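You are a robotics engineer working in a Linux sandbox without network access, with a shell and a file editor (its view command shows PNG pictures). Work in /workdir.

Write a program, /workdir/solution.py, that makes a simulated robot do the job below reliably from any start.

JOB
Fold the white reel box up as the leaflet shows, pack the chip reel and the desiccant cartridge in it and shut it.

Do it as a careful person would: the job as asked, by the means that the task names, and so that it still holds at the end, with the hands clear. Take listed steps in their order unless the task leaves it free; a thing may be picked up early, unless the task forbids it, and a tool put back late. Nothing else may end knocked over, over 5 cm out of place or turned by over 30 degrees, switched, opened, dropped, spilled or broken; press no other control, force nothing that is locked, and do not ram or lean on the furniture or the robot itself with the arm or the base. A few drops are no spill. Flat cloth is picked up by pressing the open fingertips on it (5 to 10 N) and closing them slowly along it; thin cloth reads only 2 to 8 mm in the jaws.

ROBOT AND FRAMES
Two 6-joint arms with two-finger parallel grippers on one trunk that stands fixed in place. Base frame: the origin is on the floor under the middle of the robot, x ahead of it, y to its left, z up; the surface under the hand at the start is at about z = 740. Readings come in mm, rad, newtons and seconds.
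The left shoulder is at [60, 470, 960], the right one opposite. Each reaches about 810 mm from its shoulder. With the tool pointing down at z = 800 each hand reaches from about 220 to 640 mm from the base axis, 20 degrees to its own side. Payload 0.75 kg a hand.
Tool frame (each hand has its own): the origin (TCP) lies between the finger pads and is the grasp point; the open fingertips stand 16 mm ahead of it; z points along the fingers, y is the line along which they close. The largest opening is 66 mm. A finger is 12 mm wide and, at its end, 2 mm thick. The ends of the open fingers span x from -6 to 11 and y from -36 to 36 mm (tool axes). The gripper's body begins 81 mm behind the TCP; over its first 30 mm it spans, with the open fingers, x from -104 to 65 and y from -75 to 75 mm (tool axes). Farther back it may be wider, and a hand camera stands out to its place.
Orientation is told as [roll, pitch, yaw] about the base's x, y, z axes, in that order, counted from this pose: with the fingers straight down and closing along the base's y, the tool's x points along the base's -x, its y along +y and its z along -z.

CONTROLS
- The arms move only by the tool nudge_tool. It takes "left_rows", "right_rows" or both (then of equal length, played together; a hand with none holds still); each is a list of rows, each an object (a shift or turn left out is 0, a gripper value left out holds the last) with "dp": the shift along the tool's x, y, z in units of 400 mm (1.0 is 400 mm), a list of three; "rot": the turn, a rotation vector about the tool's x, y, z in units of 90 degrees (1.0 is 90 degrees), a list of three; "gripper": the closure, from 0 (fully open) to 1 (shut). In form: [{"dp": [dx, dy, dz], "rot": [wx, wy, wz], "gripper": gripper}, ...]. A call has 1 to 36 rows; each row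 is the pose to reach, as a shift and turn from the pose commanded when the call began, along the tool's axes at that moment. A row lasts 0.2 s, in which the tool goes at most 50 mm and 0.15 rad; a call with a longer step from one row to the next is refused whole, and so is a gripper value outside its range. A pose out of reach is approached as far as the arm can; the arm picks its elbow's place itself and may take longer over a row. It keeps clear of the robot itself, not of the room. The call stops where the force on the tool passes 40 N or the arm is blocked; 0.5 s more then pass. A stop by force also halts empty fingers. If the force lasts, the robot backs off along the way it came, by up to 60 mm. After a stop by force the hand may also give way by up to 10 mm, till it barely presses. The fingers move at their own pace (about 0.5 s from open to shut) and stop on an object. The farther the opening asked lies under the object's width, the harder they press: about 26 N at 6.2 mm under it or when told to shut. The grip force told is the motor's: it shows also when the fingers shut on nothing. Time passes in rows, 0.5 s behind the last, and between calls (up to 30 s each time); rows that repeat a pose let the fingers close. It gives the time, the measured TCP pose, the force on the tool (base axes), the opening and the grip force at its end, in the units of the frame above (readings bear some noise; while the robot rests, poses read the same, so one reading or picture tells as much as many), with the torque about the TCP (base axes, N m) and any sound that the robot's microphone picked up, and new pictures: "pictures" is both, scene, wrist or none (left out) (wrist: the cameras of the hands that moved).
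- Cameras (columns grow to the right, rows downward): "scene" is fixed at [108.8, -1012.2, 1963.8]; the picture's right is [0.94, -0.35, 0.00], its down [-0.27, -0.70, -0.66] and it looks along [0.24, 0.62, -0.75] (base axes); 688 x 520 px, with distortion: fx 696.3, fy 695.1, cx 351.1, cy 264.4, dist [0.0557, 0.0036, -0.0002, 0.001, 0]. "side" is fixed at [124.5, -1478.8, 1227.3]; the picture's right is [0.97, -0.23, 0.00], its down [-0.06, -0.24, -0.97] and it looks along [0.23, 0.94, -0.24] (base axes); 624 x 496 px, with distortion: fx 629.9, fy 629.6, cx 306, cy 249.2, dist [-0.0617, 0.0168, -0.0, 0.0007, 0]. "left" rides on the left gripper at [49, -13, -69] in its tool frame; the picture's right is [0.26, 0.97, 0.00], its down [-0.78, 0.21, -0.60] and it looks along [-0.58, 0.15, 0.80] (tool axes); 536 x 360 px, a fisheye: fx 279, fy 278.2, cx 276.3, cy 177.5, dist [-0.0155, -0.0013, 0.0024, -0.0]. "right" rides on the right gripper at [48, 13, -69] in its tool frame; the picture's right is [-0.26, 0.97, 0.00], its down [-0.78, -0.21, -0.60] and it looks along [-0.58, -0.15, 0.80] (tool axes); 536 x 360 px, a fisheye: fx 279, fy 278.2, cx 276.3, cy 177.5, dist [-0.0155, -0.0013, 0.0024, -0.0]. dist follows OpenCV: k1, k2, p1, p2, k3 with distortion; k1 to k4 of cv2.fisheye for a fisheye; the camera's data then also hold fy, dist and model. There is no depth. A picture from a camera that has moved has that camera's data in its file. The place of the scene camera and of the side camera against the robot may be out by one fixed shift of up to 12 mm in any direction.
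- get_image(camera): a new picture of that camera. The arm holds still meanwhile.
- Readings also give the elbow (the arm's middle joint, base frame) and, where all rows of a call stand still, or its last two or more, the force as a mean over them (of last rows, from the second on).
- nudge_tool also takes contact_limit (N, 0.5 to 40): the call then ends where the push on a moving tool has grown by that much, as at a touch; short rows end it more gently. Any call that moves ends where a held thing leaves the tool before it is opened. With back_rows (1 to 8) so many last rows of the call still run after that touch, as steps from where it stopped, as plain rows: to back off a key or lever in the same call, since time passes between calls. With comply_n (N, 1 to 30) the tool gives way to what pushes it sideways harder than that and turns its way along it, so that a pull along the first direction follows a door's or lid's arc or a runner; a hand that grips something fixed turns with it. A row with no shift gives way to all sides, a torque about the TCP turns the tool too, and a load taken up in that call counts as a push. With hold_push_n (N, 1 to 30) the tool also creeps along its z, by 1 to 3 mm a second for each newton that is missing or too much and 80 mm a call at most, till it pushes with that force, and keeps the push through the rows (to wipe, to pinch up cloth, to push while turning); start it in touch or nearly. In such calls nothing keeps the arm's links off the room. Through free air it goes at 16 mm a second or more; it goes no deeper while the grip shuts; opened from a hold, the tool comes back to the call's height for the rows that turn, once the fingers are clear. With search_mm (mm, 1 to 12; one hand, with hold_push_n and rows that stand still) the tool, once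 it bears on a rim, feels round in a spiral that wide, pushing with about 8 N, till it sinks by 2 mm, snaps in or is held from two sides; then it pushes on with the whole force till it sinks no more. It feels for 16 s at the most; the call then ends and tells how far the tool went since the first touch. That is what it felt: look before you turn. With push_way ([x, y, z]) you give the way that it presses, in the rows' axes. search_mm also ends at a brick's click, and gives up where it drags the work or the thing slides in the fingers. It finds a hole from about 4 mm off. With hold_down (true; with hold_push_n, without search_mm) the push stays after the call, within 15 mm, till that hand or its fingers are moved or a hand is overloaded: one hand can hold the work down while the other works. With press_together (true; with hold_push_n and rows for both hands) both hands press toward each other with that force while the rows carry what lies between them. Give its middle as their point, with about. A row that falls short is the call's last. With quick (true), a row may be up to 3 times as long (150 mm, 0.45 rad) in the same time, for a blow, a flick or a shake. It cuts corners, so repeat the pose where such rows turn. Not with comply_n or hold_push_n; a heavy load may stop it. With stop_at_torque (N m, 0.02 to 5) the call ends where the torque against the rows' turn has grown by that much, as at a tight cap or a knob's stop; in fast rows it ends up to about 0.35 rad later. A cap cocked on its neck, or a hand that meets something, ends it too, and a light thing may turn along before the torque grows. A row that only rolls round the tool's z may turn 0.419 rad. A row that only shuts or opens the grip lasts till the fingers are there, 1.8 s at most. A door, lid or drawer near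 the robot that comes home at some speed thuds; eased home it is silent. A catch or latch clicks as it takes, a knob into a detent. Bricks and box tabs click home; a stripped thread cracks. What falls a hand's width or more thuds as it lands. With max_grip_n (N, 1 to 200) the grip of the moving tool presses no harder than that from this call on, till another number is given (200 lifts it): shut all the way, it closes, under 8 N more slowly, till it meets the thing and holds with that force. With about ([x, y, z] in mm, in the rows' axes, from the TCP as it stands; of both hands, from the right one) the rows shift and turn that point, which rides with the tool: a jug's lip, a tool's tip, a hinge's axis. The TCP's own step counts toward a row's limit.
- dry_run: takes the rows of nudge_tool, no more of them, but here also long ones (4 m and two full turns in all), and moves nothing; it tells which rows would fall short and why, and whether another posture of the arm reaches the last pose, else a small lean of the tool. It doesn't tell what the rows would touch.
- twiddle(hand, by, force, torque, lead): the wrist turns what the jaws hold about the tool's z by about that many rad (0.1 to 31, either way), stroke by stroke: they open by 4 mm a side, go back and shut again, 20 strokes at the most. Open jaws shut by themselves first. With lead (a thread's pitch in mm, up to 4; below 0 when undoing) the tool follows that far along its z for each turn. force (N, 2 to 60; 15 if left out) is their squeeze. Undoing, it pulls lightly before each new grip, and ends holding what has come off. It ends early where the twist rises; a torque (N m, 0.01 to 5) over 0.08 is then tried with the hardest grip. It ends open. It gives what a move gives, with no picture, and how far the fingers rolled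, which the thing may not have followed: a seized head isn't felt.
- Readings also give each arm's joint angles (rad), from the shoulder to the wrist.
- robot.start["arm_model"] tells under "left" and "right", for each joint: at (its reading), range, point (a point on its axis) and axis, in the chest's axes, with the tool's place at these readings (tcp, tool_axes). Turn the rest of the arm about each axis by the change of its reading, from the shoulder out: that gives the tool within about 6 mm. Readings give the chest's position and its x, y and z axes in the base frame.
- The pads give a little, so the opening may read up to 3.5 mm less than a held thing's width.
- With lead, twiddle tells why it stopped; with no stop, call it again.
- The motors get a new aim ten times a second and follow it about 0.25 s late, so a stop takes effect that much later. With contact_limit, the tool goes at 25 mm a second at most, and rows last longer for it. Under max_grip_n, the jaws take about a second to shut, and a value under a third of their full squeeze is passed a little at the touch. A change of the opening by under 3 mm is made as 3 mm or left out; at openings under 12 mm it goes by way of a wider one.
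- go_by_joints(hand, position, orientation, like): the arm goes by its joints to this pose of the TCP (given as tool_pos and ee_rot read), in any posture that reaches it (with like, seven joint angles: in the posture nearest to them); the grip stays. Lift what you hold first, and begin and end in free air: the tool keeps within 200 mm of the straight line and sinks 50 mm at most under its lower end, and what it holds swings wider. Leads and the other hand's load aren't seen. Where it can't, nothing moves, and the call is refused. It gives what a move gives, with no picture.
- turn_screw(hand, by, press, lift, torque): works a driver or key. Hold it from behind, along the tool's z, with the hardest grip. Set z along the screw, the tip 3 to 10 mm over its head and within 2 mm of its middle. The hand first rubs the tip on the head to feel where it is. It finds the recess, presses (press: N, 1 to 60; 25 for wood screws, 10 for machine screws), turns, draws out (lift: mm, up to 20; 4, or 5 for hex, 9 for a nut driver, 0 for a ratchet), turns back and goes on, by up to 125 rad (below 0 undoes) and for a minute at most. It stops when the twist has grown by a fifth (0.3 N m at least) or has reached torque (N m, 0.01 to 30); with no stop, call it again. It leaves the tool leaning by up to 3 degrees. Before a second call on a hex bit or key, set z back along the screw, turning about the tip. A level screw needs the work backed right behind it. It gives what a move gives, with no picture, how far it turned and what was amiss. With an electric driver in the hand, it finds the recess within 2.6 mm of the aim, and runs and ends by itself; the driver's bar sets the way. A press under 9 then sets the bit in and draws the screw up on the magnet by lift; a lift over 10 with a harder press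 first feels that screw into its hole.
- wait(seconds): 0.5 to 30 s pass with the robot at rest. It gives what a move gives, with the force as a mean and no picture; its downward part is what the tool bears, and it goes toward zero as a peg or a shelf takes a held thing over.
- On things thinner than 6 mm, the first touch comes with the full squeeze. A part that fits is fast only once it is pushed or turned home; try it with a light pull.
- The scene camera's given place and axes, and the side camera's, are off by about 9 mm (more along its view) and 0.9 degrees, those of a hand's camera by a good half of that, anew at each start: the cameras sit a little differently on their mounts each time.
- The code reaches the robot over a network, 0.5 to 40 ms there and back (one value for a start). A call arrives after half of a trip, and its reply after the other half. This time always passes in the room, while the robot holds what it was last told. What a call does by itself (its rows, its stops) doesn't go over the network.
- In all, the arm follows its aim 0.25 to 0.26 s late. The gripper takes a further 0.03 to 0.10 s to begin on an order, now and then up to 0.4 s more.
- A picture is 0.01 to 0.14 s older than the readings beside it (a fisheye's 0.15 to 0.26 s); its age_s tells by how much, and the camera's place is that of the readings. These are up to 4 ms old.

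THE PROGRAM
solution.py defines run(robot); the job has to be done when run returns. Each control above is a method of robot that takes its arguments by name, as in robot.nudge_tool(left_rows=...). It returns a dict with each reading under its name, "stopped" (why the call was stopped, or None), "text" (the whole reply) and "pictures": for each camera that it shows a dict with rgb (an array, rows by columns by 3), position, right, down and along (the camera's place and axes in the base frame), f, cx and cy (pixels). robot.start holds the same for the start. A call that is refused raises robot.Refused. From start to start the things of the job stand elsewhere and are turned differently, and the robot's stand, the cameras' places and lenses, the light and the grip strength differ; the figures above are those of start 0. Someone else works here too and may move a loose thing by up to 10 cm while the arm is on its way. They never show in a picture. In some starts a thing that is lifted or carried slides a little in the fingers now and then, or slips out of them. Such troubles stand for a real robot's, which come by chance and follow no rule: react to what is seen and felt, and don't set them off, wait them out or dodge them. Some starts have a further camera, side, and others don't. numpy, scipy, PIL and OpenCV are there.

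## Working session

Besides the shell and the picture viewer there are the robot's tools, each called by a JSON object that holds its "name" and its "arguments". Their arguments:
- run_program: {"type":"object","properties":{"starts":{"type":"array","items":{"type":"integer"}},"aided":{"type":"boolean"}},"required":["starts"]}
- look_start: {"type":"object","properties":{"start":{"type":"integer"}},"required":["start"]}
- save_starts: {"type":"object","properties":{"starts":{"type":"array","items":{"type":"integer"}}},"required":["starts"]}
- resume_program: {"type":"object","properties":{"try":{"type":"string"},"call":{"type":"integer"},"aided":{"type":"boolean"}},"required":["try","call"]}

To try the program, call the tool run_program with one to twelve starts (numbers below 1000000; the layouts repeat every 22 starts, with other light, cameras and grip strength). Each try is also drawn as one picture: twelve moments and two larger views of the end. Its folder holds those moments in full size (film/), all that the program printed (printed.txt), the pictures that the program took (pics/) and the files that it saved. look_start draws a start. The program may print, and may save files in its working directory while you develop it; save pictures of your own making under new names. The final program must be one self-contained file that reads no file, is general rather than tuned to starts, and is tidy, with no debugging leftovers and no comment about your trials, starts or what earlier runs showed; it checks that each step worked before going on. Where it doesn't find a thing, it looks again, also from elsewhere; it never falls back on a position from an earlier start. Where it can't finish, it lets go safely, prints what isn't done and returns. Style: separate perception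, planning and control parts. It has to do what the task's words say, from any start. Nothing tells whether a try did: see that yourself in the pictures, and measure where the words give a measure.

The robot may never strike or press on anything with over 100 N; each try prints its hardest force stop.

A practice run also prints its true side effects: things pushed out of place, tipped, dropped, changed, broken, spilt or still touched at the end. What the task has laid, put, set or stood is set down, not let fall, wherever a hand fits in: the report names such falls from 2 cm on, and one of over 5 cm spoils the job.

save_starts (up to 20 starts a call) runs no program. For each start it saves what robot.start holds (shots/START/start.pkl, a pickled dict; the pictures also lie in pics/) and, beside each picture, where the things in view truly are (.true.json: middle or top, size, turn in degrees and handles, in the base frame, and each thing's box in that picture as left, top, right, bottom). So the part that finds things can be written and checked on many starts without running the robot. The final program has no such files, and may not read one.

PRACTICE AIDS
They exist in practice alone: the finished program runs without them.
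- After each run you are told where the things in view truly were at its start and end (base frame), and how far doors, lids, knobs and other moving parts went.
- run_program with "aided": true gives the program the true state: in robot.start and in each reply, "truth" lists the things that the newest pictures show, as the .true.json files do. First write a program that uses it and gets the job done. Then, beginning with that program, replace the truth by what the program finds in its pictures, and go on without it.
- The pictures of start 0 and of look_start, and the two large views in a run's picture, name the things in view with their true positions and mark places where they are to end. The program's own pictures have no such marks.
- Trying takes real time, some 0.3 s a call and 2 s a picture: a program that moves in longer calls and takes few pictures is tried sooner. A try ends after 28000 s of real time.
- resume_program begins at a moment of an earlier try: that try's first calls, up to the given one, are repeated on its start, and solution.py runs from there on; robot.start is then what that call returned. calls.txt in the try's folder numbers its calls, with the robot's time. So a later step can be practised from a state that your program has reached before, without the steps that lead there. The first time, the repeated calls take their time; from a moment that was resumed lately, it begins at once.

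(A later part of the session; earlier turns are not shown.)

{"name": "run_program", "arguments": {"starts": [22,23,24,25,26,27,29,40,43,34], "aided": true}}

```text
start 22: the program ran to its end; ended at 1698 s after 652 calls; force stops 0; side effects: none; picture: runs/109_start22/film.png
truly, at the start (base frame, mm): white reel box middle [437.0, -51.0, 741.0], turned 13.0 degrees; chip reel middle [527.0, -387.0, 835.0], turned 13.0 degrees; white reel box inside top [436.0, -50.0, 743.0], turned 13.0 degrees; desiccant cartridge middle [558.0, 379.0, 748.0], turned 62.0 degrees; white reel box left lid wing middle [256.0, 187.0, 741.0], turned to 0.0 degrees (shut 90.0, open 0.0); white reel box lid middle [376.0, 211.0, 741.0], turned to 0.0 degrees (shut 90.0, open 0.0); white reel box back wall middle [406.0, 82.0, 741.0], turned to -0.0 degrees (shut 90.0, open 0.0); white reel box left back ear middle [277.0, 52.0, 741.0], turned to 0.0 degrees (shut 90.0, open 0.0); white reel box lid flap middle [347.0, 335.0, 741.0], turned to 0.0 degrees (shut 90.0, open 0.0); white reel box right lid wing middle [494.0, 242.0, 741.0], turned to 0.0 degrees (shut 90.0, open 0.0); white reel box right back ear middle [535.0, 112.0, 741.0], turned to 0.0 degrees (shut 90.0, open 0.0); white reel box left side middle [308.0, -81.0, 741.0], turned to 0.0 degrees (shut 90.0, open 0.0); white reel box right side middle [566.0, -22.0, 741.0], turned to 0.0 degrees (shut 90.0, open 0.0)
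truly, at the end (base frame, mm): white reel box middle [412.0, -10.0, 741.0], turned 2.0 degrees; chip reel middle [412.0, -10.0, 752.0], turned -43.0 degrees; white reel box inside top [411.0, -9.0, 743.0], turned 2.0 degrees; desiccant cartridge middle [410.0, -8.0, 770.0], turned 92.0 degrees; reel holder middle [526.0, -388.0, 761.0], turned -77.0 degrees; white reel box wall top middle [415.0, -119.0, 793.0], turned to 87.3 degrees (shut 90.0, open 0.0); white reel box front wall middle [415.0, -122.0, 767.0], turned to 89.5 degrees (shut 90.0, open 0.0); white reel box left front ear middle [338.0, -121.0, 767.0], turned to 89.6 degrees (shut 90.0, open 0.0); white reel box inner wall middle [414.0, -115.0, 768.0], turned to 91.9 degrees (shut 90.0, open 0.0); white reel box lid flap middle [414.0, -110.0, 765.0], turned to 85.6 degrees (shut 90.0, open 0.0); white reel box back wall middle [408.0, 102.0, 767.0], turned to 87.6 degrees (shut 90.0, open 0.0); white reel box right front ear middle [491.0, -116.0, 767.0], turned to 89.6 degrees (shut 90.0, open 0.0); white reel box left back ear middle [331.0, 96.0, 767.0], turned to 89.5 degrees (shut 90.0, open 0.0); white reel box right back ear middle [486.0, 100.0, 767.0], turned to 89.5 degrees (shut 90.0, open 0.0)
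truly, parts that move: white reel box left lid wing turns from 90 (shut) to 0 (open) degrees: 0 at the start, 0 to 148.8 on the way, 88.4 at the end; white reel box lid turns from 90 (shut) to 0 (open) degrees: 0 at the start, -5.5 to 94.2 on the way, 94.1 at the end; white reel box back wall turns from 90 (shut) to 0 (open) degrees: -0 at the start, -3.9 to 90.5 on the way, 87.6 at the end; white reel box left back ear turns from 90 (shut) to 0 (open) degrees: 0 at the start, -72.5 to 145.1 on the way, 89.5 at the end; white reel box lid flap turns from 90 (shut) to 0 (open) degrees: 0 at the start, -0.1 to 125.6 on the way, 85.6 at the end; white reel box right lid wing turns from 90 (shut) to 0 (open) degrees: 0 at the start, 0 to 152.3 on the way, 90.4 at the end; white reel box right back ear turns from 90 (shut) to 0 (open) degrees: 0 at the start, -65.4 to 149.8 on the way, 89.5 at the end; white reel box left side turns from 90 (shut) to 0 (open) degrees: 0 at the start, 0 to 159 on the way, 90.7 at the end
step 8

start 23: the program ran to its end; ended at 1489 s after 588 calls; force stops 0; side effects: none; picture: runs/109_start23/film.png
truly, at the start (base frame, mm): white reel box middle [397.0, -148.0, 741.0], turned 12.0 degrees; chip reel middle [391.0, -429.0, 835.0], turned 30.0 degrees; white reel box inside top [396.0, -146.0, 743.0], turned 12.0 degrees; desiccant cartridge middle [569.0, 283.0, 748.0], turned -124.0 degrees; white reel box left front ear middle [296.0, -310.0, 741.0], turned to 0.0 degrees (shut 90.0, open 0.0); white reel box front wall middle [425.0, -282.0, 741.0], turned to -0.0 degrees (shut 90.0, open 0.0); white reel box left side middle [267.0, -176.0, 741.0], turned to 0.0 degrees (shut 90.0, open 0.0);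 white reel box wall top middle [431.0, -311.0, 741.0], turned to -0.0 degrees (shut 90.0, open 0.0); white reel box left lid wing middle [220.0, 93.0, 741.0], turned to 0.0 degrees (shut 90.0, open 0.0); white reel box inner wall middle [437.0, -338.0, 741.0], turned to 0.0 degrees (shut 90.0, open 0.0); white reel box lid middle [341.0, 115.0, 741.0], turned to 0.0 degrees (shut 90.0, open 0.0); white reel box left back ear middle [239.0, -42.0, 741.0], turned to 0.0 degrees (shut 90.0, open 0.0); white reel box back wall middle [368.0, -14.0, 741.0], turned to -0.0 degrees (shut 90.0, open 0.0); reel holder middle [390.0, -430.0, 761.0], turned -60.0 degrees; white reel box right front ear middle [555.0, -255.0, 741.0], turned to 0.0 degrees (shut 90.0, open 0.0); white reel box right side middle [526.0, -120.0, 741.0], turned to 0.0 degrees (shut 90.0, open 0.0)
truly, at the end (base frame, mm): white reel box middle [414.0, -6.0, 741.0], turned 1.0 degrees; chip reel middle [415.0, -5.0, 752.0], turned -45.0 degrees; white reel box inside top [414.0, -5.0, 743.0], turned 1.0 degrees; desiccant cartridge middle [412.0, -4.0, 770.0], turned -58.0 degrees; reel holder middle [390.0, -430.0, 761.0], turned -60.0 degrees; white reel box wall top middle [417.0, -115.0, 793.0], turned to 87.3 degrees (shut 90.0, open 0.0); white reel box front wall middle [417.0, -118.0, 767.0], turned to 89.4 degrees (shut 90.0, open 0.0); white reel box left front ear middle [339.0, -116.0, 767.0], turned to 89.6 degrees (shut 90.0, open 0.0); white reel box inner wall middle [417.0, -111.0, 768.0], turned to 91.9 degrees (shut 90.0, open 0.0); white reel box lid flap middle [417.0, -106.0, 765.0], turned to 85.7 degrees (shut 90.0, open 0.0); white reel box back wall middle [412.0, 106.0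, 767.0], turned to 87.6 degrees (shut 90.0, open 0.0); white reel box right front ear middle [493.0, -113.0, 766.0], turned to 89.6 degrees (shut 90.0, open 0.0); white reel box left back ear middle [334.0, 100.0, 767.0], turned to 89.5 degrees (shut 90.0, open 0.0); white reel box right back ear middle [489.0, 104.0, 766.0], turned to 89.5 degrees (shut 90.0, open 0.0)
truly, parts that move: white reel box left front ear turns from 90 (shut) to 0 (open) degrees: 0 at the start, -33.6 to 149 on the way, 89.6 at the end; white reel box front wall turns from 90 (shut) to 0 (open) degrees: -0 at the start, -0 to 90.6 on the way, 89.4 at the end; white reel box left side turns from 90 (shut) to 0 (open) degrees: 0 at the start, 0 to 148 on the way, 89.8 at the end; white reel box wall top turns from 90 (shut) to 0 (open) degrees: -0 at the start, -0.1 to 97.8 on the way, 87.3 at the end; white reel box left lid wing turns from 90 (shut) to 0 (open) degrees: 0 at the start, 0 to 150.2 on the way, 89.2 at the end; white reel box inner wall turns from 90 (shut) to 0 (open) degrees: 0 at the start, 0 to 106.6 on the way, 91.9 at the end; white reel box lid turns from 90 (shut) to 0 (open) degrees: 0 at the start, -5.4 to 94.1 on the way, 94.1 at the end; white reel box left back ear turns from 90 (shut) to 0 (open) degrees: 0 at the start, -33.5 to 143.2 on the way, 89.5 at the end
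step 8

start 24: the program ran to its end; ended at 1623 s after 617 calls; force stops 0; side effects: none; picture: runs/109_start24/film.png
truly, at the start (base frame, mm): white reel box middle [436.0, 159.0, 741.0], turned 26.0 degrees; chip reel middle [405.0, -290.0, 835.0], turned 1.0 degrees; white reel box inside top [435.0, 161.0, 743.0], turned 26.0 degrees; desiccant cartridge middle [554.0, 492.0, 748.0], turned -111.0 degrees; white reel box back wall middle [375.0, 283.0, 741.0], turned to -0.0 degrees (shut 90.0, open 0.0); white reel box right back ear middle [494.0, 340.0, 741.0], turned to 0.0 degrees (shut 90.0, open 0.0); white reel box left front ear middle [378.0, -22.0, 741.0], turned to 0.0 degrees (shut 90.0, open 0.0); white reel box lid middle [317.0, 401.0, 741.0], turned to 0.0 degrees (shut 90.0, open 0.0); white reel box right side middle [554.0, 218.0, 741.0], turned to 0.0 degrees (shut 90.0, open 0.0); white reel box right lid wing middle [426.0, 458.0, 741.0], turned to 0.0 degrees (shut 90.0, open 0.0); white reel box left back ear middle [257.0, 224.0, 741.0], turned to 0.0 degrees (shut 90.0, open 0.0); white reel box left side middle [317.0, 101.0, 741.0], turned to 0.0 degrees (shut 90.0, open 0.0); white reel box wall top middle [509.0, 10.0, 741.0], turned to -0.0 degrees (shut 90.0, open 0.0); white reel box inner wall middle [521.0, -15.0, 741.0], turned to 0.0 degrees (shut 90.0, open 0.0); white reel box front wall middle [496.0, 36.0, 741.0], turned to -0.0 degrees (shut 90.0, open 0.0); white reel box left lid wing middle [206.0, 351.0, 741.0], turned to 0.0 degrees (shut 90.0, open 0.0)
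truly, at the end (base frame, mm): white reel box middle [342.0, 60.0, 742.0], turned -10.0 degrees; chip reel middle [405.0, -290.0, 835.0], turned 1.0 degrees; white reel box inside top [343.0, 62.0, 743.0], turned -10.0 degrees; desiccant cartridge middle [558.0, 618.0, 748.0], turned -180.0 degrees; reel holder middle [403.0, -291.0, 761.0], turned -89.0 degrees; white reel box lid middle [391.0, 325.0, 741.0], turned to 0.0 degrees (shut 90.0, open 0.0); white reel box lid flap middle [414.0, 450.0, 742.0], turned to 1.2 degrees (shut 90.0, open 0.0); white reel box left lid wing middle [271.0, 350.0, 742.0], turned to 0.9 degrees (shut 90.0, open 0.0); white reel box right lid wing middle [512.0, 306.0, 742.0], turned to 0.9 degrees (shut 90.0, open 0.0); white reel box left back ear middle [286.0, 182.0, 767.0], turned to 87.1 degrees (shut 90.0, open 0.0); white reel box back wall middle [367.0, 195.0, 742.0], turned to -0.0 degrees (shut 90.0, open 0.0); white reel box right back ear middle [439.0, 155.0, 767.0], turned to 84.6 degrees (shut 90.0, open 0.0); white reel box wall top middle [317.0, -80.0, 785.0], turned to 39.2 degrees (shut 90.0, open 0.0); white reel box inner wall middle [321.0, -56.0, 792.0], turned to 80.8 degrees (shut 90.0, open 0.0); white reel box right front ear middle [399.0, -61.0, 767.0], turned to 88.2 degrees (shut 90.0, open 0.0); white reel box front wall middle [320.0, -65.0, 762.0], turned to 52.3 degrees (shut 90.0, open 0.0)
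truly, parts that move: white reel box back wall turns from 90 (shut) to 0 (open) degrees: -0 at the start, -3.7 to 10.2 on the way, -0 at the end; white reel box right back ear turns from 90 (shut) to 0 (open) degrees: 0 at the start, -64.6 to 144.8 on the way, 84.6 at the end; white reel box left front ear turns from 90 (shut) to 0 (open) degrees: 0 at the start, -62.1 to 146.4 on the way, 87.5 at the end; white reel box lid turns from 90 (shut) to 0 (open) degrees: 0 at the start, -2.2 to 2.2 on the way, 0 at the end; white reel box right side turns from 90 (shut) to 0 (open) degrees: 0 at the start, 0 to 157.1 on the way, 90.2 at the end; white reel box right lid wing turns from 90 (shut) to 0 (open) degrees: 0 at the start, 0 to 3.2 on the way, 0.9 at the end; white reel box left back ear turns from 90 (shut) to 0 (open) degrees: 0 at the start, -62.1 to 148.9 on the way, 87.1 at the end; white reel box left side turns from 90 (shut) to 0 (open) degrees: 0 at the start, 0 to 155.7 on the way, 90.2 at the end
step 3
achieve:2479 < fold_front:2534 < trial:2735 <run_path>.Failure: rolling the front wall in did not work

start 25: the program ran to its end; ended at 1667 s after 648 calls; force stops 0; side effects: none; picture: runs/109_start25/film.png
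truly, at the start (base frame, mm): white reel box middle [465.0, -149.0, 741.0], turned 11.0 degrees; chip reel middle [525.0, -423.0, 835.0], turned -7.0 degrees; white reel box inside top [465.0, -147.0, 743.0], turned 11.0 degrees; desiccant cartridge middle [531.0, 311.0, 748.0], turned 30.0 degrees; white reel box left front ear middle [362.0, -309.0, 741.0], turned to 0.0 degrees (shut 90.0, open 0.0); white reel box inner wall middle [502.0, -340.0, 741.0], turned to 0.0 degrees (shut 90.0, open 0.0); white reel box wall top middle [497.0, -312.0, 741.0], turned to -0.0 degrees (shut 90.0, open 0.0); white reel box front wall middle [491.0, -283.0, 741.0], turned to -0.0 degrees (shut 90.0, open 0.0); reel holder middle [524.0, -423.0, 761.0], turned -97.0 degrees; white reel box left lid wing middle [293.0, 96.0, 741.0], turned to 0.0 degrees (shut 90.0, open 0.0); white reel box left back ear middle [309.0, -40.0, 741.0], turned to 0.0 degrees (shut 90.0, open 0.0); white reel box left side middle [335.0, -174.0, 741.0], turned to 0.0 degrees (shut 90.0, open 0.0); white reel box lid middle [414.0, 116.0, 741.0], turned to 0.0 degrees (shut 90.0, open 0.0); white reel box back wall middle [439.0, -14.0, 741.0], turned to -0.0 degrees (shut 90.0, open 0.0); white reel box right front ear middle [621.0, -258.0, 741.0], turned to 0.0 degrees (shut 90.0, open 0.0); white reel box lid flap middle [389.0, 241.0, 741.0], turned to 0.0 degrees (shut 90.0, open 0.0)
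truly, at the end (base frame, mm): white reel box middle [405.0, -18.0, 741.0], turned 2.0 degrees; chip reel middle [404.0, -18.0, 752.0], turned -44.0 degrees; white reel box inside top [405.0, -16.0, 743.0], turned 2.0 degrees; desiccant cartridge middle [404.0, -16.0, 770.0], turned 92.0 degrees; reel holder middle [524.0, -423.0, 761.0], turned -97.0 degrees; white reel box wall top middle [409.0, -127.0, 793.0], turned to 87.1 degrees (shut 90.0, open 0.0); white reel box front wall middle [410.0, -130.0, 767.0], turned to 89.5 degrees (shut 90.0, open 0.0); white reel box left front ear middle [333.0, -129.0, 767.0], turned to 89.6 degrees (shut 90.0, open 0.0); white reel box inner wall middle [409.0, -123.0, 768.0], turned to 92.1 degrees (shut 90.0, open 0.0); white reel box lid flap middle [409.0, -118.0, 765.0], turned to 85.6 degrees (shut 90.0, open 0.0); white reel box back wall middle [401.0, 94.0, 767.0], turned to 87.6 degrees (shut 90.0, open 0.0); white reel box left back ear middle [324.0, 87.0, 767.0], turned to 89.5 degrees (shut 90.0, open 0.0); white reel box right back ear middle [478.0, 93.0, 766.0], turned to 89.5 degrees (shut 90.0, open 0.0)
truly, parts that move: white reel box left front ear turns from 90 (shut) to 0 (open) degrees: 0 at the start, -66.5 to 149.6 on the way, 89.6 at the end; white reel box inner wall turns from 90 (shut) to 0 (open) degrees: 0 at the start, 0 to 106 on the way, 92.1 at the end; white reel box wall top turns from 90 (shut) to 0 (open) degrees: -0 at the start, -0 to 98.1 on the way, 87.1 at the end; white reel box front wall turns from 90 (shut) to 0 (open) degrees: -0 at the start, -0 to 90.6 on the way, 89.5 at the end; white reel box left lid wing turns from 90 (shut) to 0 (open) degrees: 0 at the start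, 0 to 149.6 on the way, 88.9 at the end; white reel box left back ear turns from 90 (shut) to 0 (open) degrees: 0 at the start, -66.4 to 149.4 on the way, 89.5 at the end; white reel box left side turns from 90 (shut) to 0 (open) degrees: 0 at the start, 0 to 157.1 on the way, 90.8 at the end; white reel box lid turns from 90 (shut) to 0 (open) degrees: 0 at the start, -4.8 to 94.2 on the way, 94.1 at the end
step 8

start 26: the program ran to its end; ended at 1706 s after 696 calls; force stops 1, the hardest at 40 N; side effects: none; picture: runs/109_start26/film.png
truly, at the start (base frame, mm): white reel box middle [366.0, -94.0, 741.0], turned -5.0 degrees; chip reel middle [580.0, -347.0, 835.0], turned 1.0 degrees; white reel box inside top [367.0, -92.0, 743.0], turned -5.0 degrees; desiccant cartridge middle [557.0, 426.0, 748.0], turned -124.0 degrees; white reel box right front ear middle [486.0, -242.0, 741.0], turned to -0.0 degrees (shut 90.0, open 0.0); reel holder middle [579.0, -347.0, 761.0], turned -89.0 degrees; white reel box inner wall middle [350.0, -288.0, 741.0], turned to 0.0 degrees (shut 90.0, open 0.0); white reel box wall top middle [352.0, -260.0, 741.0], turned to -0.0 degrees (shut 90.0, open 0.0); white reel box front wall middle [355.0, -231.0, 741.0], turned to -0.0 degrees (shut 90.0, open 0.0); white reel box right side middle [498.0, -105.0, 741.0], turned to 0.0 degrees (shut 90.0, open 0.0); white reel box left back ear middle [247.0, 54.0, 741.0], turned to 0.0 degrees (shut 90.0, open 0.0); white reel box back wall middle [378.0, 43.0, 741.0], turned to -0.0 degrees (shut 90.0, open 0.0); white reel box left lid wing middle [268.0, 188.0, 741.0], turned to 0.0 degrees (shut 90.0, open 0.0); white reel box lid middle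 [390.0, 174.0, 741.0], turned to 0.0 degrees (shut 90.0, open 0.0); white reel box left front ear middle [223.0, -220.0, 741.0], turned to -0.0 degrees (shut 90.0, open 0.0); white reel box left side middle [235.0, -83.0, 741.0], turned to 0.0 degrees (shut 90.0, open 0.0)
truly, at the end (base frame, mm): white reel box middle [353.0, 56.0, 742.0], turned 12.0 degrees; chip reel middle [580.0, -347.0, 835.0], turned 1.0 degrees; white reel box inside top [353.0, 58.0, 743.0], turned 12.0 degrees; desiccant cartridge middle [577.0, 543.0, 748.0], turned -179.0 degrees; white reel box right lid wing middle [416.0, 348.0, 742.0], turned to 0.1 degrees (shut 90.0, open 0.0); white reel box lid middle [297.0, 319.0, 742.0], turned to 0.0 degrees (shut 90.0, open 0.0); white reel box lid flap middle [270.0, 444.0, 742.0], turned to 0.1 degrees (shut 90.0, open 0.0); white reel box right back ear middle [454.0, 217.0, 742.0], turned to 0.1 degrees (shut 90.0, open 0.0); reel holder middle [579.0, -347.0, 761.0], turned -89.0 degrees; white reel box back wall middle [325.0, 190.0, 742.0], turned to -0.0 degrees (shut 90.0, open 0.0); white reel box left lid wing middle [177.0, 297.0, 742.0], turned to 0.0 degrees (shut 90.0, open 0.0); white reel box inner wall middle [394.0, -134.0, 742.0], turned to 0.0 degrees (shut 90.0, open 0.0); white reel box wall top middle [388.0, -107.0, 742.0], turned to -0.0 degrees (shut 90.0, open 0.0); white reel box left back ear middle [196.0, 162.0, 748.0], turned to -0.1 degrees (shut 90.0, open 0.0); white reel box left front ear middle [254.0, -106.0, 748.0], turned to -0.4 degrees (shut 90.0, open 0.0); white reel box front wall middle [382.0, -78.0, 742.0], turned to -0.0 degrees (shut 90.0, open 0.0)
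truly, parts that move: white reel box right front ear turns from 90 (shut) to 0 (open) degrees: -0 at the start, -0.3 to 0.3 on the way, 0.3 at the end; white reel box inner wall turns from 90 (shut) to 0 (open) degrees: 0 at the start, 0 to 0 on the way, 0 at the end; white reel box wall top turns from 90 (shut) to 0 (open) degrees: -0 at the start, -0.1 to -0 on the way, -0 at the end; white reel box front wall turns from 90 (shut) to 0 (open) degrees: -0 at the start, -0 to 0.3 on the way, -0 at the end; white reel box right side turns from 90 (shut) to 0 (open) degrees: 0 at the start, 0 to 3.4 on the way, -0 at the end; white reel box left back ear turns from 90 (shut) to 0 (open) degrees: 0 at the start, -0.1 to 0 on the way, -0.1 at the end; white reel box back wall turns from 90 (shut) to 0 (open) degrees: -0 at the start, -0 to 1.3 on the way, -0 at the end; white reel box left lid wing turns from 90 (shut) to 0 (open) degrees: 0 at the start, 0 to 0 on the way, 0 at the end
folding side-: the hands cannot reach the box
folding side-: stopped in row 19 (right hand): the force on the tool passed its limit at 40 N (the readings are from after the stop); the commanded pose is now the measured one
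folding side+: the hands cannot reach the box
folding side+: the hands cannot reach the box
folding side+: the hands cannot reach the box
folding side+: the hands cannot reach the box
folding side+: the hands cannot reach the box
folding side+: the hands cannot reach the box
folding side+: the hands cannot reach the box
step 1
achieve:2479 < stand_up:2492 < fold_sides:2505 < trial:2735 <run_path>.Failure: folding side+ did not work

start 27: the program ran to its end; ended at 1557 s after 621 calls; force stops 0; side effects: none; picture: runs/109_start27/film.png
truly, at the start (base frame, mm): white reel box middle [474.0, -44.0, 741.0], turned 18.0 degrees; chip reel middle [617.0, -295.0, 835.0], turned 28.0 degrees; white reel box inside top [473.0, -43.0, 743.0], turned 18.0 degrees; desiccant cartridge middle [329.0, 446.0, 748.0], turned -167.0 degrees; white reel box left lid wing middle [272.0, 177.0, 741.0], turned to 0.0 degrees (shut 90.0, open 0.0); white reel box lid middle [390.0, 212.0, 741.0], turned to 0.0 degrees (shut 90.0, open 0.0); white reel box left back ear middle [305.0, 45.0, 741.0], turned to 0.0 degrees (shut 90.0, open 0.0); white reel box back wall middle [431.0, 86.0, 741.0], turned to -0.0 degrees (shut 90.0, open 0.0); white reel box lid flap middle [350.0, 333.0, 741.0], turned to 0.0 degrees (shut 90.0, open 0.0); white reel box right lid wing middle [505.0, 253.0, 741.0], turned to 0.0 degrees (shut 90.0, open 0.0); white reel box right back ear middle [556.0, 127.0, 741.0], turned to 0.0 degrees (shut 90.0, open 0.0); white reel box left side middle [348.0, -85.0, 741.0], turned to 0.0 degrees (shut 90.0, open 0.0); white reel box right side middle [599.0, -3.0, 741.0], turned to 0.0 degrees (shut 90.0, open 0.0)
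truly, at the end (base frame, mm): white reel box middle [404.0, -11.0, 741.0], turned 0.0 degrees; chip reel middle [403.0, -7.0, 752.0], turned -63.0 degrees; white reel box inside top [404.0, -10.0, 743.0], turned 0.0 degrees; desiccant cartridge middle [404.0, -10.0, 770.0], turned -90.0 degrees; white reel box lid flap middle [403.0, 295.0, 936.0], turned to 56.6 degrees (shut 90.0, open 0.0); white reel box lid middle [403.0, 221.0, 843.0], turned to 8.1 degrees (shut 90.0, open 0.0); white reel box left lid wing middle [302.0, 209.0, 860.0], turned to 91.6 degrees (shut 90.0, open 0.0); white reel box right lid wing middle [506.0, 210.0, 860.0], turned to 88.2 degrees (shut 90.0, open 0.0); white reel box wall top middle [404.0, -120.0, 793.0], turned to 87.2 degrees (shut 90.0, open 0.0); white reel box front wall middle [404.0, -123.0, 767.0], turned to 89.4 degrees (shut 90.0, open 0.0); white reel box inner wall middle [404.0, -116.0, 768.0], turned to 92.0 degrees (shut 90.0, open 0.0); reel holder middle [615.0, -296.0, 761.0], turned -62.0 degrees; white reel box left front ear middle [327.0, -120.0, 767.0], turned to 89.6 degrees (shut 90.0, open 0.0); white reel box back wall middle [404.0, 121.0, 756.0], turned to 34.6 degrees (shut 90.0, open 0.0); white reel box right front ear middle [481.0, -120.0, 766.0], turned to 89.6 degrees (shut 90.0, open 0.0); white reel box left back ear middle [325.0, 99.0, 767.0], turned to 85.0 degrees (shut 90.0, open 0.0)
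truly, parts that move: white reel box left lid wing turns from 90 (shut) to 0 (open) degrees: 0 at the start, -0.1 to 153.6 on the way, 91.6 at the end; white reel box lid turns from 90 (shut) to 0 (open) degrees: 0 at the start, -5.2 to 23.6 on the way, 8.1 at the end; white reel box left back ear turns from 90 (shut) to 0 (open) degrees: 0 at the start, -38.3 to 142.1 on the way, 85 at the end; white reel box back wall turns from 90 (shut) to 0 (open) degrees: -0 at the start, -3.6 to 90.5 on the way, 34.6 at the end; white reel box lid flap turns from 90 (shut) to 0 (open) degrees: 0 at the start, -0.4 to 122 on the way, 56.6 at the end; white reel box right lid wing turns from 90 (shut) to 0 (open) degrees: 0 at the start, 0 to 147.9 on the way, 88.2 at the end; white reel box right back ear turns from 90 (shut) to 0 (open) degrees: 0 at the start, -68.1 to 148.2 on the way, 87.7 at the end; white reel box left side turns from 90 (shut) to 0 (open) degrees: 0 at the start, 0 to 149.1 on the way, 89.5 at the end
step 7
pack_cartridge:2575 < trial:2735 <run_path>.Failure: the cartridge does not lie in the box

start 29: the program ran to its end; ended at 1773 s after 704 calls; force stops 1, the hardest at 40 N; side effects: none; picture: runs/109_start29/film.png
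truly, at the start (base frame, mm): white reel box middle [426.0, -142.0, 741.0], turned -9.0 degrees; chip reel middle [424.0, -453.0, 835.0], turned -19.0 degrees; white reel box inside top [426.0, -140.0, 743.0], turned -9.0 degrees; desiccant cartridge middle [624.0, 326.0, 748.0], turned -29.0 degrees; white reel box front wall middle [405.0, -277.0, 741.0], turned to -0.0 degrees (shut 90.0, open 0.0); white reel box wall top middle [401.0, -306.0, 741.0], turned to -0.0 degrees (shut 90.0, open 0.0); white reel box inner wall middle [396.0, -334.0, 741.0], turned to 0.0 degrees (shut 90.0, open 0.0); white reel box left back ear middle [316.0, 14.0, 741.0], turned to 0.0 degrees (shut 90.0, open 0.0); white reel box left lid wing middle [347.0, 147.0, 741.0], turned to 0.0 degrees (shut 90.0, open 0.0); white reel box left front ear middle [275.0, -257.0, 741.0], turned to 0.0 degrees (shut 90.0, open 0.0); white reel box right front ear middle [535.0, -298.0, 741.0], turned to 0.0 degrees (shut 90.0, open 0.0); white reel box back wall middle [447.0, -6.0, 741.0], turned to -0.0 degrees (shut 90.0, open 0.0); white reel box lid middle [467.0, 124.0, 741.0], turned to 0.0 degrees (shut 90.0, open 0.0); reel holder middle [422.0, -453.0, 761.0], turned -109.0 degrees; white reel box left side middle [295.0, -122.0, 741.0], turned to 0.0 degrees (shut 90.0, open 0.0); white reel box right side middle [557.0, -162.0, 741.0], turned to 0.0 degrees (shut 90.0, open 0.0)
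truly, at the end (base frame, mm): white reel box middle [412.0, -13.0, 741.0], turned 2.0 degrees; chip reel middle [412.0, -11.0, 752.0], turned -41.0 degrees; desiccant cartridge middle [410.0, -13.0, 770.0], turned 92.0 degrees; reel holder middle [422.0, -453.0, 761.0], turned -109.0 degrees; white reel box wall top middle [417.0, -121.0, 793.0], turned to 86.3 degrees (shut 90.0, open 0.0); white reel box lid flap middle [417.0, -113.0, 784.0], turned to 89.7 degrees (shut 90.0, open 0.0); white reel box front wall middle [417.0, -125.0, 767.0], turned to 89.4 degrees (shut 90.0, open 0.0); white reel box left front ear middle [339.0, -125.0, 767.0], turned to 89.6 degrees (shut 90.0, open 0.0); white reel box inner wall middle [417.0, -118.0, 768.0], turned to 92.9 degrees (shut 90.0, open 0.0); white reel box back wall middle [407.0, 100.0, 767.0], turned to 87.5 degrees (shut 90.0, open 0.0); white reel box left back ear middle [329.0, 92.0, 767.0], turned to 89.4 degrees (shut 90.0, open 0.0)
truly, parts that move: white reel box front wall turns from 90 (shut) to 0 (open) degrees: -0 at the start, -0 to 90.6 on the way, 89.4 at the end; white reel box wall top turns from 90 (shut) to 0 (open) degrees: -0 at the start, -0.1 to 97.8 on the way, 86.3 at the end; white reel box inner wall turns from 90 (shut) to 0 (open) degrees: 0 at the start, 0 to 106.2 on the way, 92.9 at the end; white reel box left back ear turns from 90 (shut) to 0 (open) degrees: 0 at the start, -77 to 149.7 on the way, 89.4 at the end; white reel box left lid wing turns from 90 (shut) to 0 (open) degrees: 0 at the start, -20 to 80.3 on the way, -13.5 at the end; white reel box left front ear turns from 90 (shut) to 0 (open) degrees: 0 at the start, -77 to 140.8 on the way, 89.6 at the end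; white reel box right front ear turns from 90 (shut) to 0 (open) degrees: 0 at the start, -69.2 to 153.1 on the way, 89.6 at the end; white reel box back wall turns from 90 (shut) to 0 (open) degrees: -0 at the start, -3.6 to 90.6 on the way, 87.5 at the end
folding wing-: stopped in row 8 (left hand): the force on the tool passed its limit at 40 N (the readings are from after the stop); the commanded pose is now the measured one
step 8

start 40: the program ran to its end; ended at 2302 s after 821 calls; force stops 1, the hardest at 48 N; side effects: none; picture: runs/109_start40/film.png
truly, at the start (base frame, mm): white reel box middle [375.0, -74.0, 741.0], turned 16.0 degrees; chip reel middle [496.0, -401.0, 835.0], turned -27.0 degrees; white reel box inside top [375.0, -72.0, 743.0], turned 16.0 degrees; desiccant cartridge middle [462.0, 386.0, 748.0], turned -176.0 degrees; white reel box back wall middle [338.0, 58.0, 741.0], turned to -0.0 degrees (shut 90.0, open 0.0); white reel box lid middle [301.0, 185.0, 741.0], turned to 0.0 degrees (shut 90.0, open 0.0); white reel box right back ear middle [465.0, 94.0, 741.0], turned to 0.0 degrees (shut 90.0, open 0.0); white reel box right lid wing middle [418.0, 222.0, 741.0], turned to 0.0 degrees (shut 90.0, open 0.0); white reel box front wall middle [413.0, -206.0, 741.0], turned to -0.0 degrees (shut 90.0, open 0.0); white reel box wall top middle [421.0, -233.0, 741.0], turned to -0.0 degrees (shut 90.0, open 0.0); white reel box left back ear middle [211.0, 22.0, 741.0], turned to 0.0 degrees (shut 90.0, open 0.0); white reel box left lid wing middle [183.0, 155.0, 741.0], turned to 0.0 degrees (shut 90.0, open 0.0); white reel box inner wall middle [429.0, -261.0, 741.0], turned to 0.0 degrees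 (shut 90.0, open 0.0); white reel box left front ear middle [286.0, -242.0, 741.0], turned to 0.0 degrees (shut 90.0, open 0.0); white reel box left side middle [248.0, -110.0, 741.0], turned to 0.0 degrees (shut 90.0, open 0.0); white reel box lid flap middle [266.0, 308.0, 741.0], turned to 0.0 degrees (shut 90.0, open 0.0)
truly, at the end (base frame, mm): white reel box middle [414.0, -16.0, 741.0], turned 0.0 degrees; chip reel middle [414.0, -14.0, 752.0], turned -46.0 degrees; white reel box inside top [414.0, -14.0, 743.0], turned 0.0 degrees; desiccant cartridge middle [411.0, -14.0, 770.0], turned -90.0 degrees; reel holder middle [494.0, -400.0, 761.0], turned -117.0 degrees; white reel box wall top middle [414.0, -124.0, 792.0], turned to 90.7 degrees (shut 90.0, open 0.0); white reel box front wall middle [414.0, -127.0, 767.0], turned to 89.4 degrees (shut 90.0, open 0.0); white reel box inner wall middle [414.0, -120.0, 767.0], turned to 88.5 degrees (shut 90.0, open 0.0); white reel box left front ear middle [337.0, -124.0, 767.0], turned to 89.6 degrees (shut 90.0, open 0.0); white reel box lid flap middle [414.0, -116.0, 765.0], turned to 85.6 degrees (shut 90.0, open 0.0); white reel box right front ear middle [491.0, -124.0, 767.0], turned to 89.6 degrees (shut 90.0, open 0.0); white reel box back wall middle [413.0, 97.0, 767.0], turned to 87.6 degrees (shut 90.0, open 0.0); white reel box left back ear middle [335.0, 93.0, 767.0], turned to 89.5 degrees (shut 90.0, open 0.0); white reel box right back ear middle [491.0, 93.0, 767.0], turned to 89.5 degrees (shut 90.0, open 0.0)
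truly, parts that move: white reel box back wall turns from 90 (shut) to 0 (open) degrees: -0 at the start, -3.6 to 90.5 on the way, 87.6 at the end; white reel box lid turns from 90 (shut) to 0 (open) degrees: 0 at the start, -2.1 to 94.1 on the way, 94.1 at the end; white reel box right back ear turns from 90 (shut) to 0 (open) degrees: 0 at the start, -59.7 to 144.7 on the way, 89.5 at the end; white reel box right lid wing turns from 90 (shut) to 0 (open) degrees: 0 at the start, 0 to 153.7 on the way, 91.3 at the end; white reel box front wall turns from 90 (shut) to 0 (open) degrees: -0 at the start, -0 to 90.5 on the way, 89.4 at the end; white reel box wall top turns from 90 (shut) to 0 (open) degrees: -0 at the start, -0.1 to 98.7 on the way, 90.7 at the end; white reel box left back ear turns from 90 (shut) to 0 (open) degrees: 0 at the start, -42.9 to 150.4 on the way, 89.5 at the end; white reel box left lid wing turns from 90 (shut) to 0 (open) degrees: 0 at the start, 0 to 150.4 on the way, 89.3 at the end
folding side-: the fingertip went over the edge
folding side-: the fingertip went over the edge
folding flap: stopped in row 21 (right hand): the force on the tool passed its limit at 48 N (the readings are from after the stop); the commanded pose is now the measured one
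step 8

start 43: the program ran to its end; ended at 1759 s after 655 calls; force stops 0; side effects: none; picture: runs/109_start43/film.png
truly, at the start (base frame, mm): white reel box middle [413.0, 59.0, 741.0], turned -3.0 degrees; chip reel middle [475.0, -314.0, 835.0], turned 34.0 degrees; white reel box inside top [413.0, 61.0, 743.0], turned -3.0 degrees; desiccant cartridge middle [449.0, 547.0, 748.0], turned 65.0 degrees; white reel box front wall middle [405.0, -78.0, 741.0], turned to -0.0 degrees (shut 90.0, open 0.0); white reel box left front ear middle [274.0, -71.0, 741.0], turned to 0.0 degrees (shut 90.0, open 0.0); white reel box wall top middle [404.0, -107.0, 741.0], turned to -0.0 degrees (shut 90.0, open 0.0); white reel box inner wall middle [402.0, -135.0, 741.0], turned to 0.0 degrees (shut 90.0, open 0.0); white reel box left side middle [281.0, 66.0, 741.0], turned to 0.0 degrees (shut 90.0, open 0.0); white reel box right front ear middle [537.0, -85.0, 741.0], turned to 0.0 degrees (shut 90.0, open 0.0); white reel box lid middle [427.0, 328.0, 741.0], turned to 0.0 degrees (shut 90.0, open 0.0); white reel box right side middle [545.0, 52.0, 741.0], turned to 0.0 degrees (shut 90.0, open 0.0); white reel box back wall middle [420.0, 196.0, 741.0], turned to -0.0 degrees (shut 90.0, open 0.0); white reel box left lid wing middle [305.0, 338.0, 741.0], turned to 0.0 degrees (shut 90.0, open 0.0); white reel box left back ear middle [288.0, 203.0, 741.0], turned to 0.0 degrees (shut 90.0, open 0.0); reel holder middle [473.0, -315.0, 761.0], turned -56.0 degrees
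truly, at the end (base frame, mm): white reel box middle [408.0, -40.0, 741.0], turned 2.0 degrees; chip reel middle [408.0, -37.0, 752.0], turned -43.0 degrees; white reel box inside top [408.0, -38.0, 743.0], turned 2.0 degrees; desiccant cartridge middle [408.0, -40.0, 770.0], turned -58.0 degrees; reel holder middle [473.0, -315.0, 761.0], turned -56.0 degrees; white reel box wall top middle [411.0, -148.0, 793.0], turned to 87.2 degrees (shut 90.0, open 0.0); white reel box front wall middle [412.0, -151.0, 767.0], turned to 89.4 degrees (shut 90.0, open 0.0); white reel box left front ear middle [334.0, -150.0, 767.0], turned to 89.6 degrees (shut 90.0, open 0.0); white reel box inner wall middle [411.0, -144.0, 768.0], turned to 92.0 degrees (shut 90.0, open 0.0); white reel box lid flap middle [411.0, -140.0, 765.0], turned to 85.7 degrees (shut 90.0, open 0.0); white reel box right front ear middle [488.0, -146.0, 767.0], turned to 89.6 degrees (shut 90.0, open 0.0); white reel box back wall middle [405.0, 73.0, 767.0], turned to 87.6 degrees (shut 90.0, open 0.0); white reel box left back ear middle [327.0, 67.0, 767.0], turned to 89.5 degrees (shut 90.0, open 0.0); white reel box right back ear middle [483.0, 71.0, 767.0], turned to 89.5 degrees (shut 90.0, open 0.0); white reel box lid middle [408.0, -32.0, 789.0], turned to 94.1 degrees (shut 90.0, open 0.0)
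truly, parts that move: white reel box front wall turns from 90 (shut) to 0 (open) degrees: -0 at the start, -0 to 90.5 on the way, 89.4 at the end; white reel box left front ear turns from 90 (shut) to 0 (open) degrees: 0 at the start, -54.4 to 143 on the way, 89.6 at the end; white reel box wall top turns from 90 (shut) to 0 (open) degrees: -0 at the start, -0.1 to 97.7 on the way, 87.2 at the end; white reel box inner wall turns from 90 (shut) to 0 (open) degrees: 0 at the start, 0 to 107.2 on the way, 92 at the end; white reel box left side turns from 90 (shut) to 0 (open) degrees: 0 at the start, 0 to 153.4 on the way, 89.8 at the end; white reel box right front ear turns from 90 (shut) to 0 (open) degrees: 0 at the start, -68 to 154.2 on the way, 89.6 at the end; white reel box lid turns from 90 (shut) to 0 (open) degrees: 0 at the start, -6 to 94.1 on the way, 94.1 at the end; white reel box right side turns from 90 (shut) to 0 (open) degrees: 0 at the start, 0 to 157.6 on the way, 90.6 at the end
step 8

start 34: the program ran to its end; ended at 1857 s after 709 calls; force stops 0; side effects: none; picture: runs/109_start34/film.png
truly, at the start (base frame, mm): white reel box middle [364.0, 3.0, 741.0], turned 21.0 degrees; chip reel middle [539.0, -321.0, 835.0], turned 21.0 degrees; white reel box inside top [364.0, 5.0, 743.0], turned 21.0 degrees; desiccant cartridge middle [492.0, 321.0, 748.0], turned -155.0 degrees; white reel box right back ear middle [439.0, 178.0, 741.0], turned to 0.0 degrees (shut 90.0, open 0.0); white reel box right lid wing middle [382.0, 301.0, 741.0], turned to 0.0 degrees (shut 90.0, open 0.0); white reel box back wall middle [316.0, 131.0, 741.0], turned to -0.0 degrees (shut 90.0, open 0.0); white reel box lid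 middle [269.0, 255.0, 741.0], turned to 0.0 degrees (shut 90.0, open 0.0); white reel box right side middle [488.0, 50.0, 741.0], turned to 0.0 degrees (shut 90.0, open 0.0); white reel box lid flap middle [224.0, 374.0, 741.0], turned to 0.0 degrees (shut 90.0, open 0.0); white reel box left back ear middle [193.0, 84.0, 741.0], turned to 0.0 degrees (shut 90.0, open 0.0); white reel box left lid wing middle [153.0, 215.0, 741.0], turned to 0.0 degrees (shut 90.0, open 0.0); white reel box left side middle [241.0, -44.0, 741.0], turned to 0.0 degrees (shut 90.0, open 0.0); box leaflet middle [742.0, 50.0, 873.0], turned -78.0 degrees; white reel box right front ear middle [537.0, -79.0, 741.0], turned to -0.0 degrees (shut 90.0, open 0.0); white reel box front wall middle [413.0, -125.0, 741.0], turned to -0.0 degrees (shut 90.0, open 0.0)
truly, at the end (base frame, mm): white reel box middle [392.0, -9.0, 741.0], turned -10.0 degrees; chip reel middle [393.0, 0.0, 752.0], turned -54.0 degrees; white reel box inside top [392.0, -8.0, 743.0], turned -10.0 degrees; desiccant cartridge middle [390.0, -8.0, 770.0], turned 170.0 degrees; reel holder middle [538.0, -321.0, 761.0], turned -69.0 degrees; white reel box wall top middle [373.0, -116.0, 793.0], turned to 86.3 degrees (shut 90.0, open 0.0); white reel box right front ear middle [449.0, -130.0, 767.0], turned to 89.6 degrees (shut 90.0, open 0.0); white reel box front wall middle [372.0, -120.0, 767.0], turned to 89.5 degrees (shut 90.0, open 0.0); white reel box inner wall middle [373.0, -112.0, 768.0], turned to 92.9 degrees (shut 90.0, open 0.0); white reel box lid flap middle [374.0, -108.0, 765.0], turned to 85.7 degrees (shut 90.0, open 0.0); white reel box left back ear middle [335.0, 111.0, 767.0], turned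 to 89.5 degrees (shut 90.0, open 0.0); white reel box back wall middle [412.0, 101.0, 767.0], turned to 87.6 degrees (shut 90.0, open 0.0); white reel box left front ear middle [297.0, -103.0, 767.0], turned to 89.6 degrees (shut 90.0, open 0.0); white reel box right back ear middle [488.0, 84.0, 767.0], turned to 89.5 degrees (shut 90.0, open 0.0)
truly, parts that move: white reel box right back ear turns from 90 (shut) to 0 (open) degrees: 0 at the start, -70.8 to 150.1 on the way, 89.5 at the end; white reel box right lid wing turns from 90 (shut) to 0 (open) degrees: 0 at the start, 0 to 155.8 on the way, 92.6 at the end; white reel box back wall turns from 90 (shut) to 0 (open) degrees: -0 at the start, -3.9 to 90.5 on the way, 87.6 at the end; white reel box lid turns from 90 (shut) to 0 (open) degrees: 0 at the start, -2.4 to 94.1 on the way, 94.1 at the end; white reel box right side turns from 90 (shut) to 0 (open) degrees: 0 at the start, 0 to 158.7 on the way, 89.6 at the end; white reel box lid flap turns from 90 (shut) to 0 (open) degrees: 0 at the start, 0 to 123.3 on the way, 85.7 at the end; white reel box left back ear turns from 90 (shut) to 0 (open) degrees: 0 at the start, -78 to 146.5 on the way, 89.5 at the end; white reel box left lid wing turns from 90 (shut) to 0 (open) degrees: 0 at the start, 0 to 150.7 on the way, 89.7 at the end
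step 8
```

```bash
cd /workdir
python3 dev/lg.py '109_start24' 230 700 | cut -c1-190;  python3 dev/lg.py '109_start26' | cut -c1-190 | head -40
```

```text
===== 109_start24
#240 ear bE+ 147 {1.00 l h0l10f-1} => 86/85
#266 ear bE- 147 {0.95 l h225l20f-1} => 89/88
#289 ear fE+ 147 {0.62 r h45l20f1} => 89/89?
#312 ear fE- 147 {0.72 r h135l10f1} => 85/86 => {0.84 l a60f1s0}
#335 carry to 374 15 -12
#335 tilt front {0.48 l a60f-1s15} => 11/10 -1/0 -1/0 => {0.86 l a60f-1s0}
#362 carry to 464 15 17
#362 curl {0.29 r f-1s0} => 46/47 29~3/30 2~3/1 r63:X
#393 fold side+ 97 {0.53 l a85f-1s-12l14} => {1.00 r a0f1s0}
#406 carry to 464 15 24
#406 tuck {0.43 r f1s-12} => 49/52 58/53 54/64 => 51/52 60/53 58/64 => {0.93 l a60f-1s-20}
#442 carry to 356 40 -12
#442 tuck {0.23 r f1s12} => 48/52 57/41 53/78 => 50/52 60/41 58/78 => {1.00 l a60f1s-20}
#477 carry to 338 65 -12
#477 tuck {0.39 r f1s12} => 48/52 59/39 54/80 OFF front 48/52 => 50/52 61/39 58/80 => {0.92 l a0f-1s-20}
#512 carry to 338 40 -12
#512 tuck {0.33 r f1s12} => 47/52 59/39 54/80 => 50/52 61/39 58/80 => {1.00 l a60f1s-20}
#547 carry to 356 40 -12
#547 tuck {0.29 r f1s12} => 48/52 57/39 53/81 => 50/52 60/39 58/81 => {1.00 l a60f1s-20}
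#582 carry to 338 65 -12
#582 tuck {0.34 r f1s12} => 48/52 58/39 53/80 => 50/52 60/39 58/80
END #617 cpu78 si
===== 109_start26
#56 take cartridge fit(-1,0,-1 q0.74)
#61 lay left cartridge => 
#65 drag to 356 215 17 => 
#82 drag to 356 215 17 => 
#99 drag to 356 215 17 => 
#116 drag to 356 215 17
#65 roll side- !!the hands cannot reach the box => 0/0 E(-1,3,0) => 
#137 drag to 356 215 17
#137 roll side- {0.65 l a-40f-1s0} => 6/7 E(1,3,-1) => 
#175 drag to 338 90 31 => 
#192 drag to 338 90 31
#175 fold side- 151 18 {0.12 r a-85f-1s-24l8} <STOP r19 force> !!40N => 93~10/15? r32:X => {0.23 r a-60f1s0} l34:X r35:X
#232 carry to 374 -10 -5 => {0.23 r a-60f1s0} l44:X r45:X
#267 carry to 374 -10 -5 => {0.23 r a-60f1s0} l54:X r55:X
#302 carry to 374 -10 -5 => {0.23 r a-60f1s0} l64:X r65:X
#337 carry to 374 -10 -5
#232 tilt side+ !!the hands cannot reach the box => 1/0 => {0.23 r a-60f1s0} l75:X r76:X
#376 carry to 374 -10 -5 => {0.23 r a-60f1s0} l85:X r86:X
#411 carry to 374 -10 -5 => {0.23 r a-60f1s0} l95:X r96:X
#446 carry to 374 -10 -5 => {0.23 r a-60f1s0} l105:X r106:X
#481 carry to 374 -10 -5
#376 tilt side+ !!the hands cannot reach the box => 1/0 => {0.23 r a-60f1s0} l116:X r117:X
#520 carry to 374 -10 -5 => {0.23 r a-60f1s0} l126:X r127:X
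#555 carry to 374 -10 -5 => l135:X r136:X
#590 drag to 374 -10 -5 => l144:X r145:X
#633 drag to 374 -10 -5
#520 tilt side+ !!the hands cannot reach the box => 1/-0?
#680 roll side+ !!the hands cannot reach the box => 0/-0?
#684 roll side+ !!the hands cannot reach the box => 0/-0?
#688 roll side+ !!the hands cannot reach the box => 0/-0?
#692 roll side+ !!the hands cannot reach the box => 0/-0?
END #696 cpu414 s
```

```bash
cd /workdir && python3 dev/lg.py '109_start29' 380 720 | cut -c1-170;  python3 dev/lg.py '109_start40' | grep -v " ear " | cut -c1-170; python3 dev/lg.py '109_start27' 590 720 | cut -c1-190; grep -h "in box" runs/109*/log.txt | cut -c1-100
```

```text
===== 109_start29
#386 seat_tabs {1.00 r f-1l0} => 89/89 85/89 94/90 => r68:X => {1.00 r a0f1s0 E(-3,0,-0)}
#396 carry to 405 -130 -4
#396 tilt wing+ {0.62 r a60f1s-15} => 10/10
#431 fold wing+ 149 12 {0.50 l a280f-1s-24l8} => 91/91
#452 tilt wing- {0.59 r a-20f-1s0} <STOP l8 force> !!40N => 9/7
#473 fold wing- 149 12 {0.32 l a280f1s0l14} => 91~10/40 OFF wing- 91/41 l83:X r84:X => r92:X r93:X
#521 tilt flap r95:X r96:X {0.49 r a0f-1s15} => 7/8
#553 fold flap 124 0 {0.42 l a0f1s0l14} => 65/65 => bE+=85/84? => bE-=88/87?
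#579 raise_lid {0.35 l a-40f1s0} => back=36/36? lid=8/8 OFF fE+ 83/90
#602 take reel fit(3,-3,0 q0.37)
#607 lay right reel => => in box [-4 -3] [-4. -3. 12.] fit(-5,-2,-0 q0.66)
#617 nudge_reel 225 6 -2 {1.00 r h225f-1} => => in box [5. 6] [ 5. 7. 12.] fit(6,5,-0 q0.61)
#628 nudge_reel 45 8 2 {1.00 r h45f1} => => in box [0 1] [ 1. 2. 12.] fit(1,1,-0 q0.64) => {1.00 r a0f1s0}
#639 carry to 400 -10 0
#648 take cartridge fit(-3,1,1 q0.73)
#653 lay left cartridge => => in box [-0 0] [-1. 1. 30.] fit(-1,0,-90 q0.74)
#661 close_lid {0.72 r l21} => 89/89?
END #704 cpu206 s
===== 109_start40
#58 take cartridge fit(-1,-2,-0 q0.79)
#63 lay left cartridge => 
#67 drag to 392 -85 2 => 
#84 drag to 392 -85 2 => 
#101 drag to 392 -85 2 => 
#118 drag to 392 -85 2
#67 roll side- {-0.14 r a-85f1s0} !!the fingertip went over the edge => 0/-0? => 
#155 drag to 392 -85 2 => 
#172 drag to 392 -85 2 => 
#189 drag to 392 -85 2 => 
#206 drag to 392 -85 2
#155 roll side- {0.22 r a-40f1s24} !!the fingertip went over the edge => 0/-0? => 
#245 drag to 392 -85 2
#245 roll side- {0.25 r a-40f1s12} => 8/7? => 
#284 drag to 374 -35 24
#284 fold side- 151 18 {0.29 r a-85f-1s12l14} => 89/89 => {0.94 r a0f-1s0}
#323 carry to 392 15 9
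#323 tilt side+ {0.54 l a70f-1s0} => 6/5?
#354 fold side+ 151 18 {0.27 l a85f-1s-12l14} => 92/92?
#400 carry to 392 -35 2
#478 carry to 374 65 -5
#478 tilt front {0.34 l a60f1s0} => 12/9 -1/0 -1/0 => {0.78 l a60f-1s-20}
#505 carry to 410 -35 9
#505 curl {0.35 r f-1s0} => 44/47 40/30 -0/1
#532 tuck {0.57 r f1s12} => 89/89 85/78 94/100
#555 seat_tabs {1.00 r f1l0} <c> <c> => 89/89 85/89 94/89
#565 tilt wing+ {0.23 r a-20f-1s-30} => 11/10 E(-1,3,-0) => {1.00 r a0f1s0}
#583 carry to 387 -105 3
#583 fold wing+ 149 12 {0.69 l a230f1s-12l14} => 92/91
#613 tilt wing- {0.28 r a-20f-1s0} => 10/9 => {1.00 r a-60f1s-20}
#631 carry to 351 -180 -11
#631 fold wing- 149 12 {0.32 l a330f1s-12l14} => 88/89
#661 tilt flap {0.52 r a0f1s0} <STOP r21 force> !!48N => 1/0
#685 tilt flap {0.47 r a0f1s0} => 7/7
#703 fold flap 124 0 {0.71 l a0f1s0l14} => 62/61 => bE+=86/85 => bE-=85/83
#729 raise_lid {0.35 l a0f1s0} => back=36/36? lid=9/8 E(3,-1,0) => r108:X => {1.00 r a-60f1s-20}
#752 carry to 400 -10 -0
#769 take reel fit(2,-1,1 q0.38)
#774 lay right reel => => in box [0 0] [ 2. 2. 12.] fit(0,1,-0 q0.58)
#784 take cartridge fit(1,1,-0 q0.76)
#789 lay left cartridge => => in box [-3 -0] [-2. 1. 30.] fit(-3,-0,89 q0.71)
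#797 close_lid {0.63 r l21} => 94/94?
END #821 cpu371 s
===== 109_start27
#595 carry to 400 -10 -0
#604 take cartridge fit(1,-1,-0 q0.84)
#609 lay left cartridge => => OFF fE- 83/90 fit(1,-9,1 q0.14) => in box None [ 0. 1. 30.] fit(1,-9,-2 q0.14)
END #621 cpu48 si
   => in box [0.6 1.3] [-0.  3. 12.] fit(1,1,-0 q0.60)
   => in box [-11.1  -9.1] [-2.  1. 30.] fit(-11,-9,1 q0.35)
   => in box [0.7 1. ] [ 1.  2. 12.] fit(1,1,-0 q0.57)
   => in box [-1.9  0.8] [-2.  2. 30.] fit(-2,1,-59 q0.73)
   => in box [-0.5 -1.2] [-2. -0. 12.] fit(-1,-1,-0 q0.35)
   => in box [-10.7 -10.5] [-1.  1. 30.] fit(-11,-11,-1 q0.34)
   => in box [-7.7 10.6] [-9. 12. 12.] fit(-7,11,0 q0.64)
   => in box [-0.8  3.5] [-1.  5. 12.] fit(-1,4,0 q0.63)
   => in box None [ 0.  1. 30.] fit(1,-9,-2 q0.14)
   => in box [-4.6 -3.3] [-4. -3. 12.] fit(-5,-2,-0 q0.66)
   => in box [5.  6.3] [ 5.  7. 12.] fit(6,5,-0 q0.61)
   => in box [0.7 1.5] [ 1.  2. 12.] fit(1,1,-0 q0.64)
   => in box [-0.9  0.1] [-1.  1. 30.] fit(-1,0,-90 q0.74)
   => in box [ 9.7 -2.8] [ 8. -1. 12.] fit(9,-5,0 q0.52)
   => in box [-1.2  9.1] [-1. 11. 12.] fit(1,9,-0 q0.56)
   => in box [-3.3 -0.2] [-3.  1. 30.] fit(-3,1,-0 q0.68)
   => in box [0.3 0.7] [ 2.  2. 12.] fit(0,1,-0 q0.58)
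   => in box [-3.5 -0.3] [-2.  1. 30.] fit(-3,-0,89 q0.71)
   => in box [-0.8  1.6] [ 0.  3. 12.] fit(-1,2,0 q0.69)
   => in box [-1.1 -1.6] [ 0.  0. 30.] fit(-1,-2,-59 q0.75)
```

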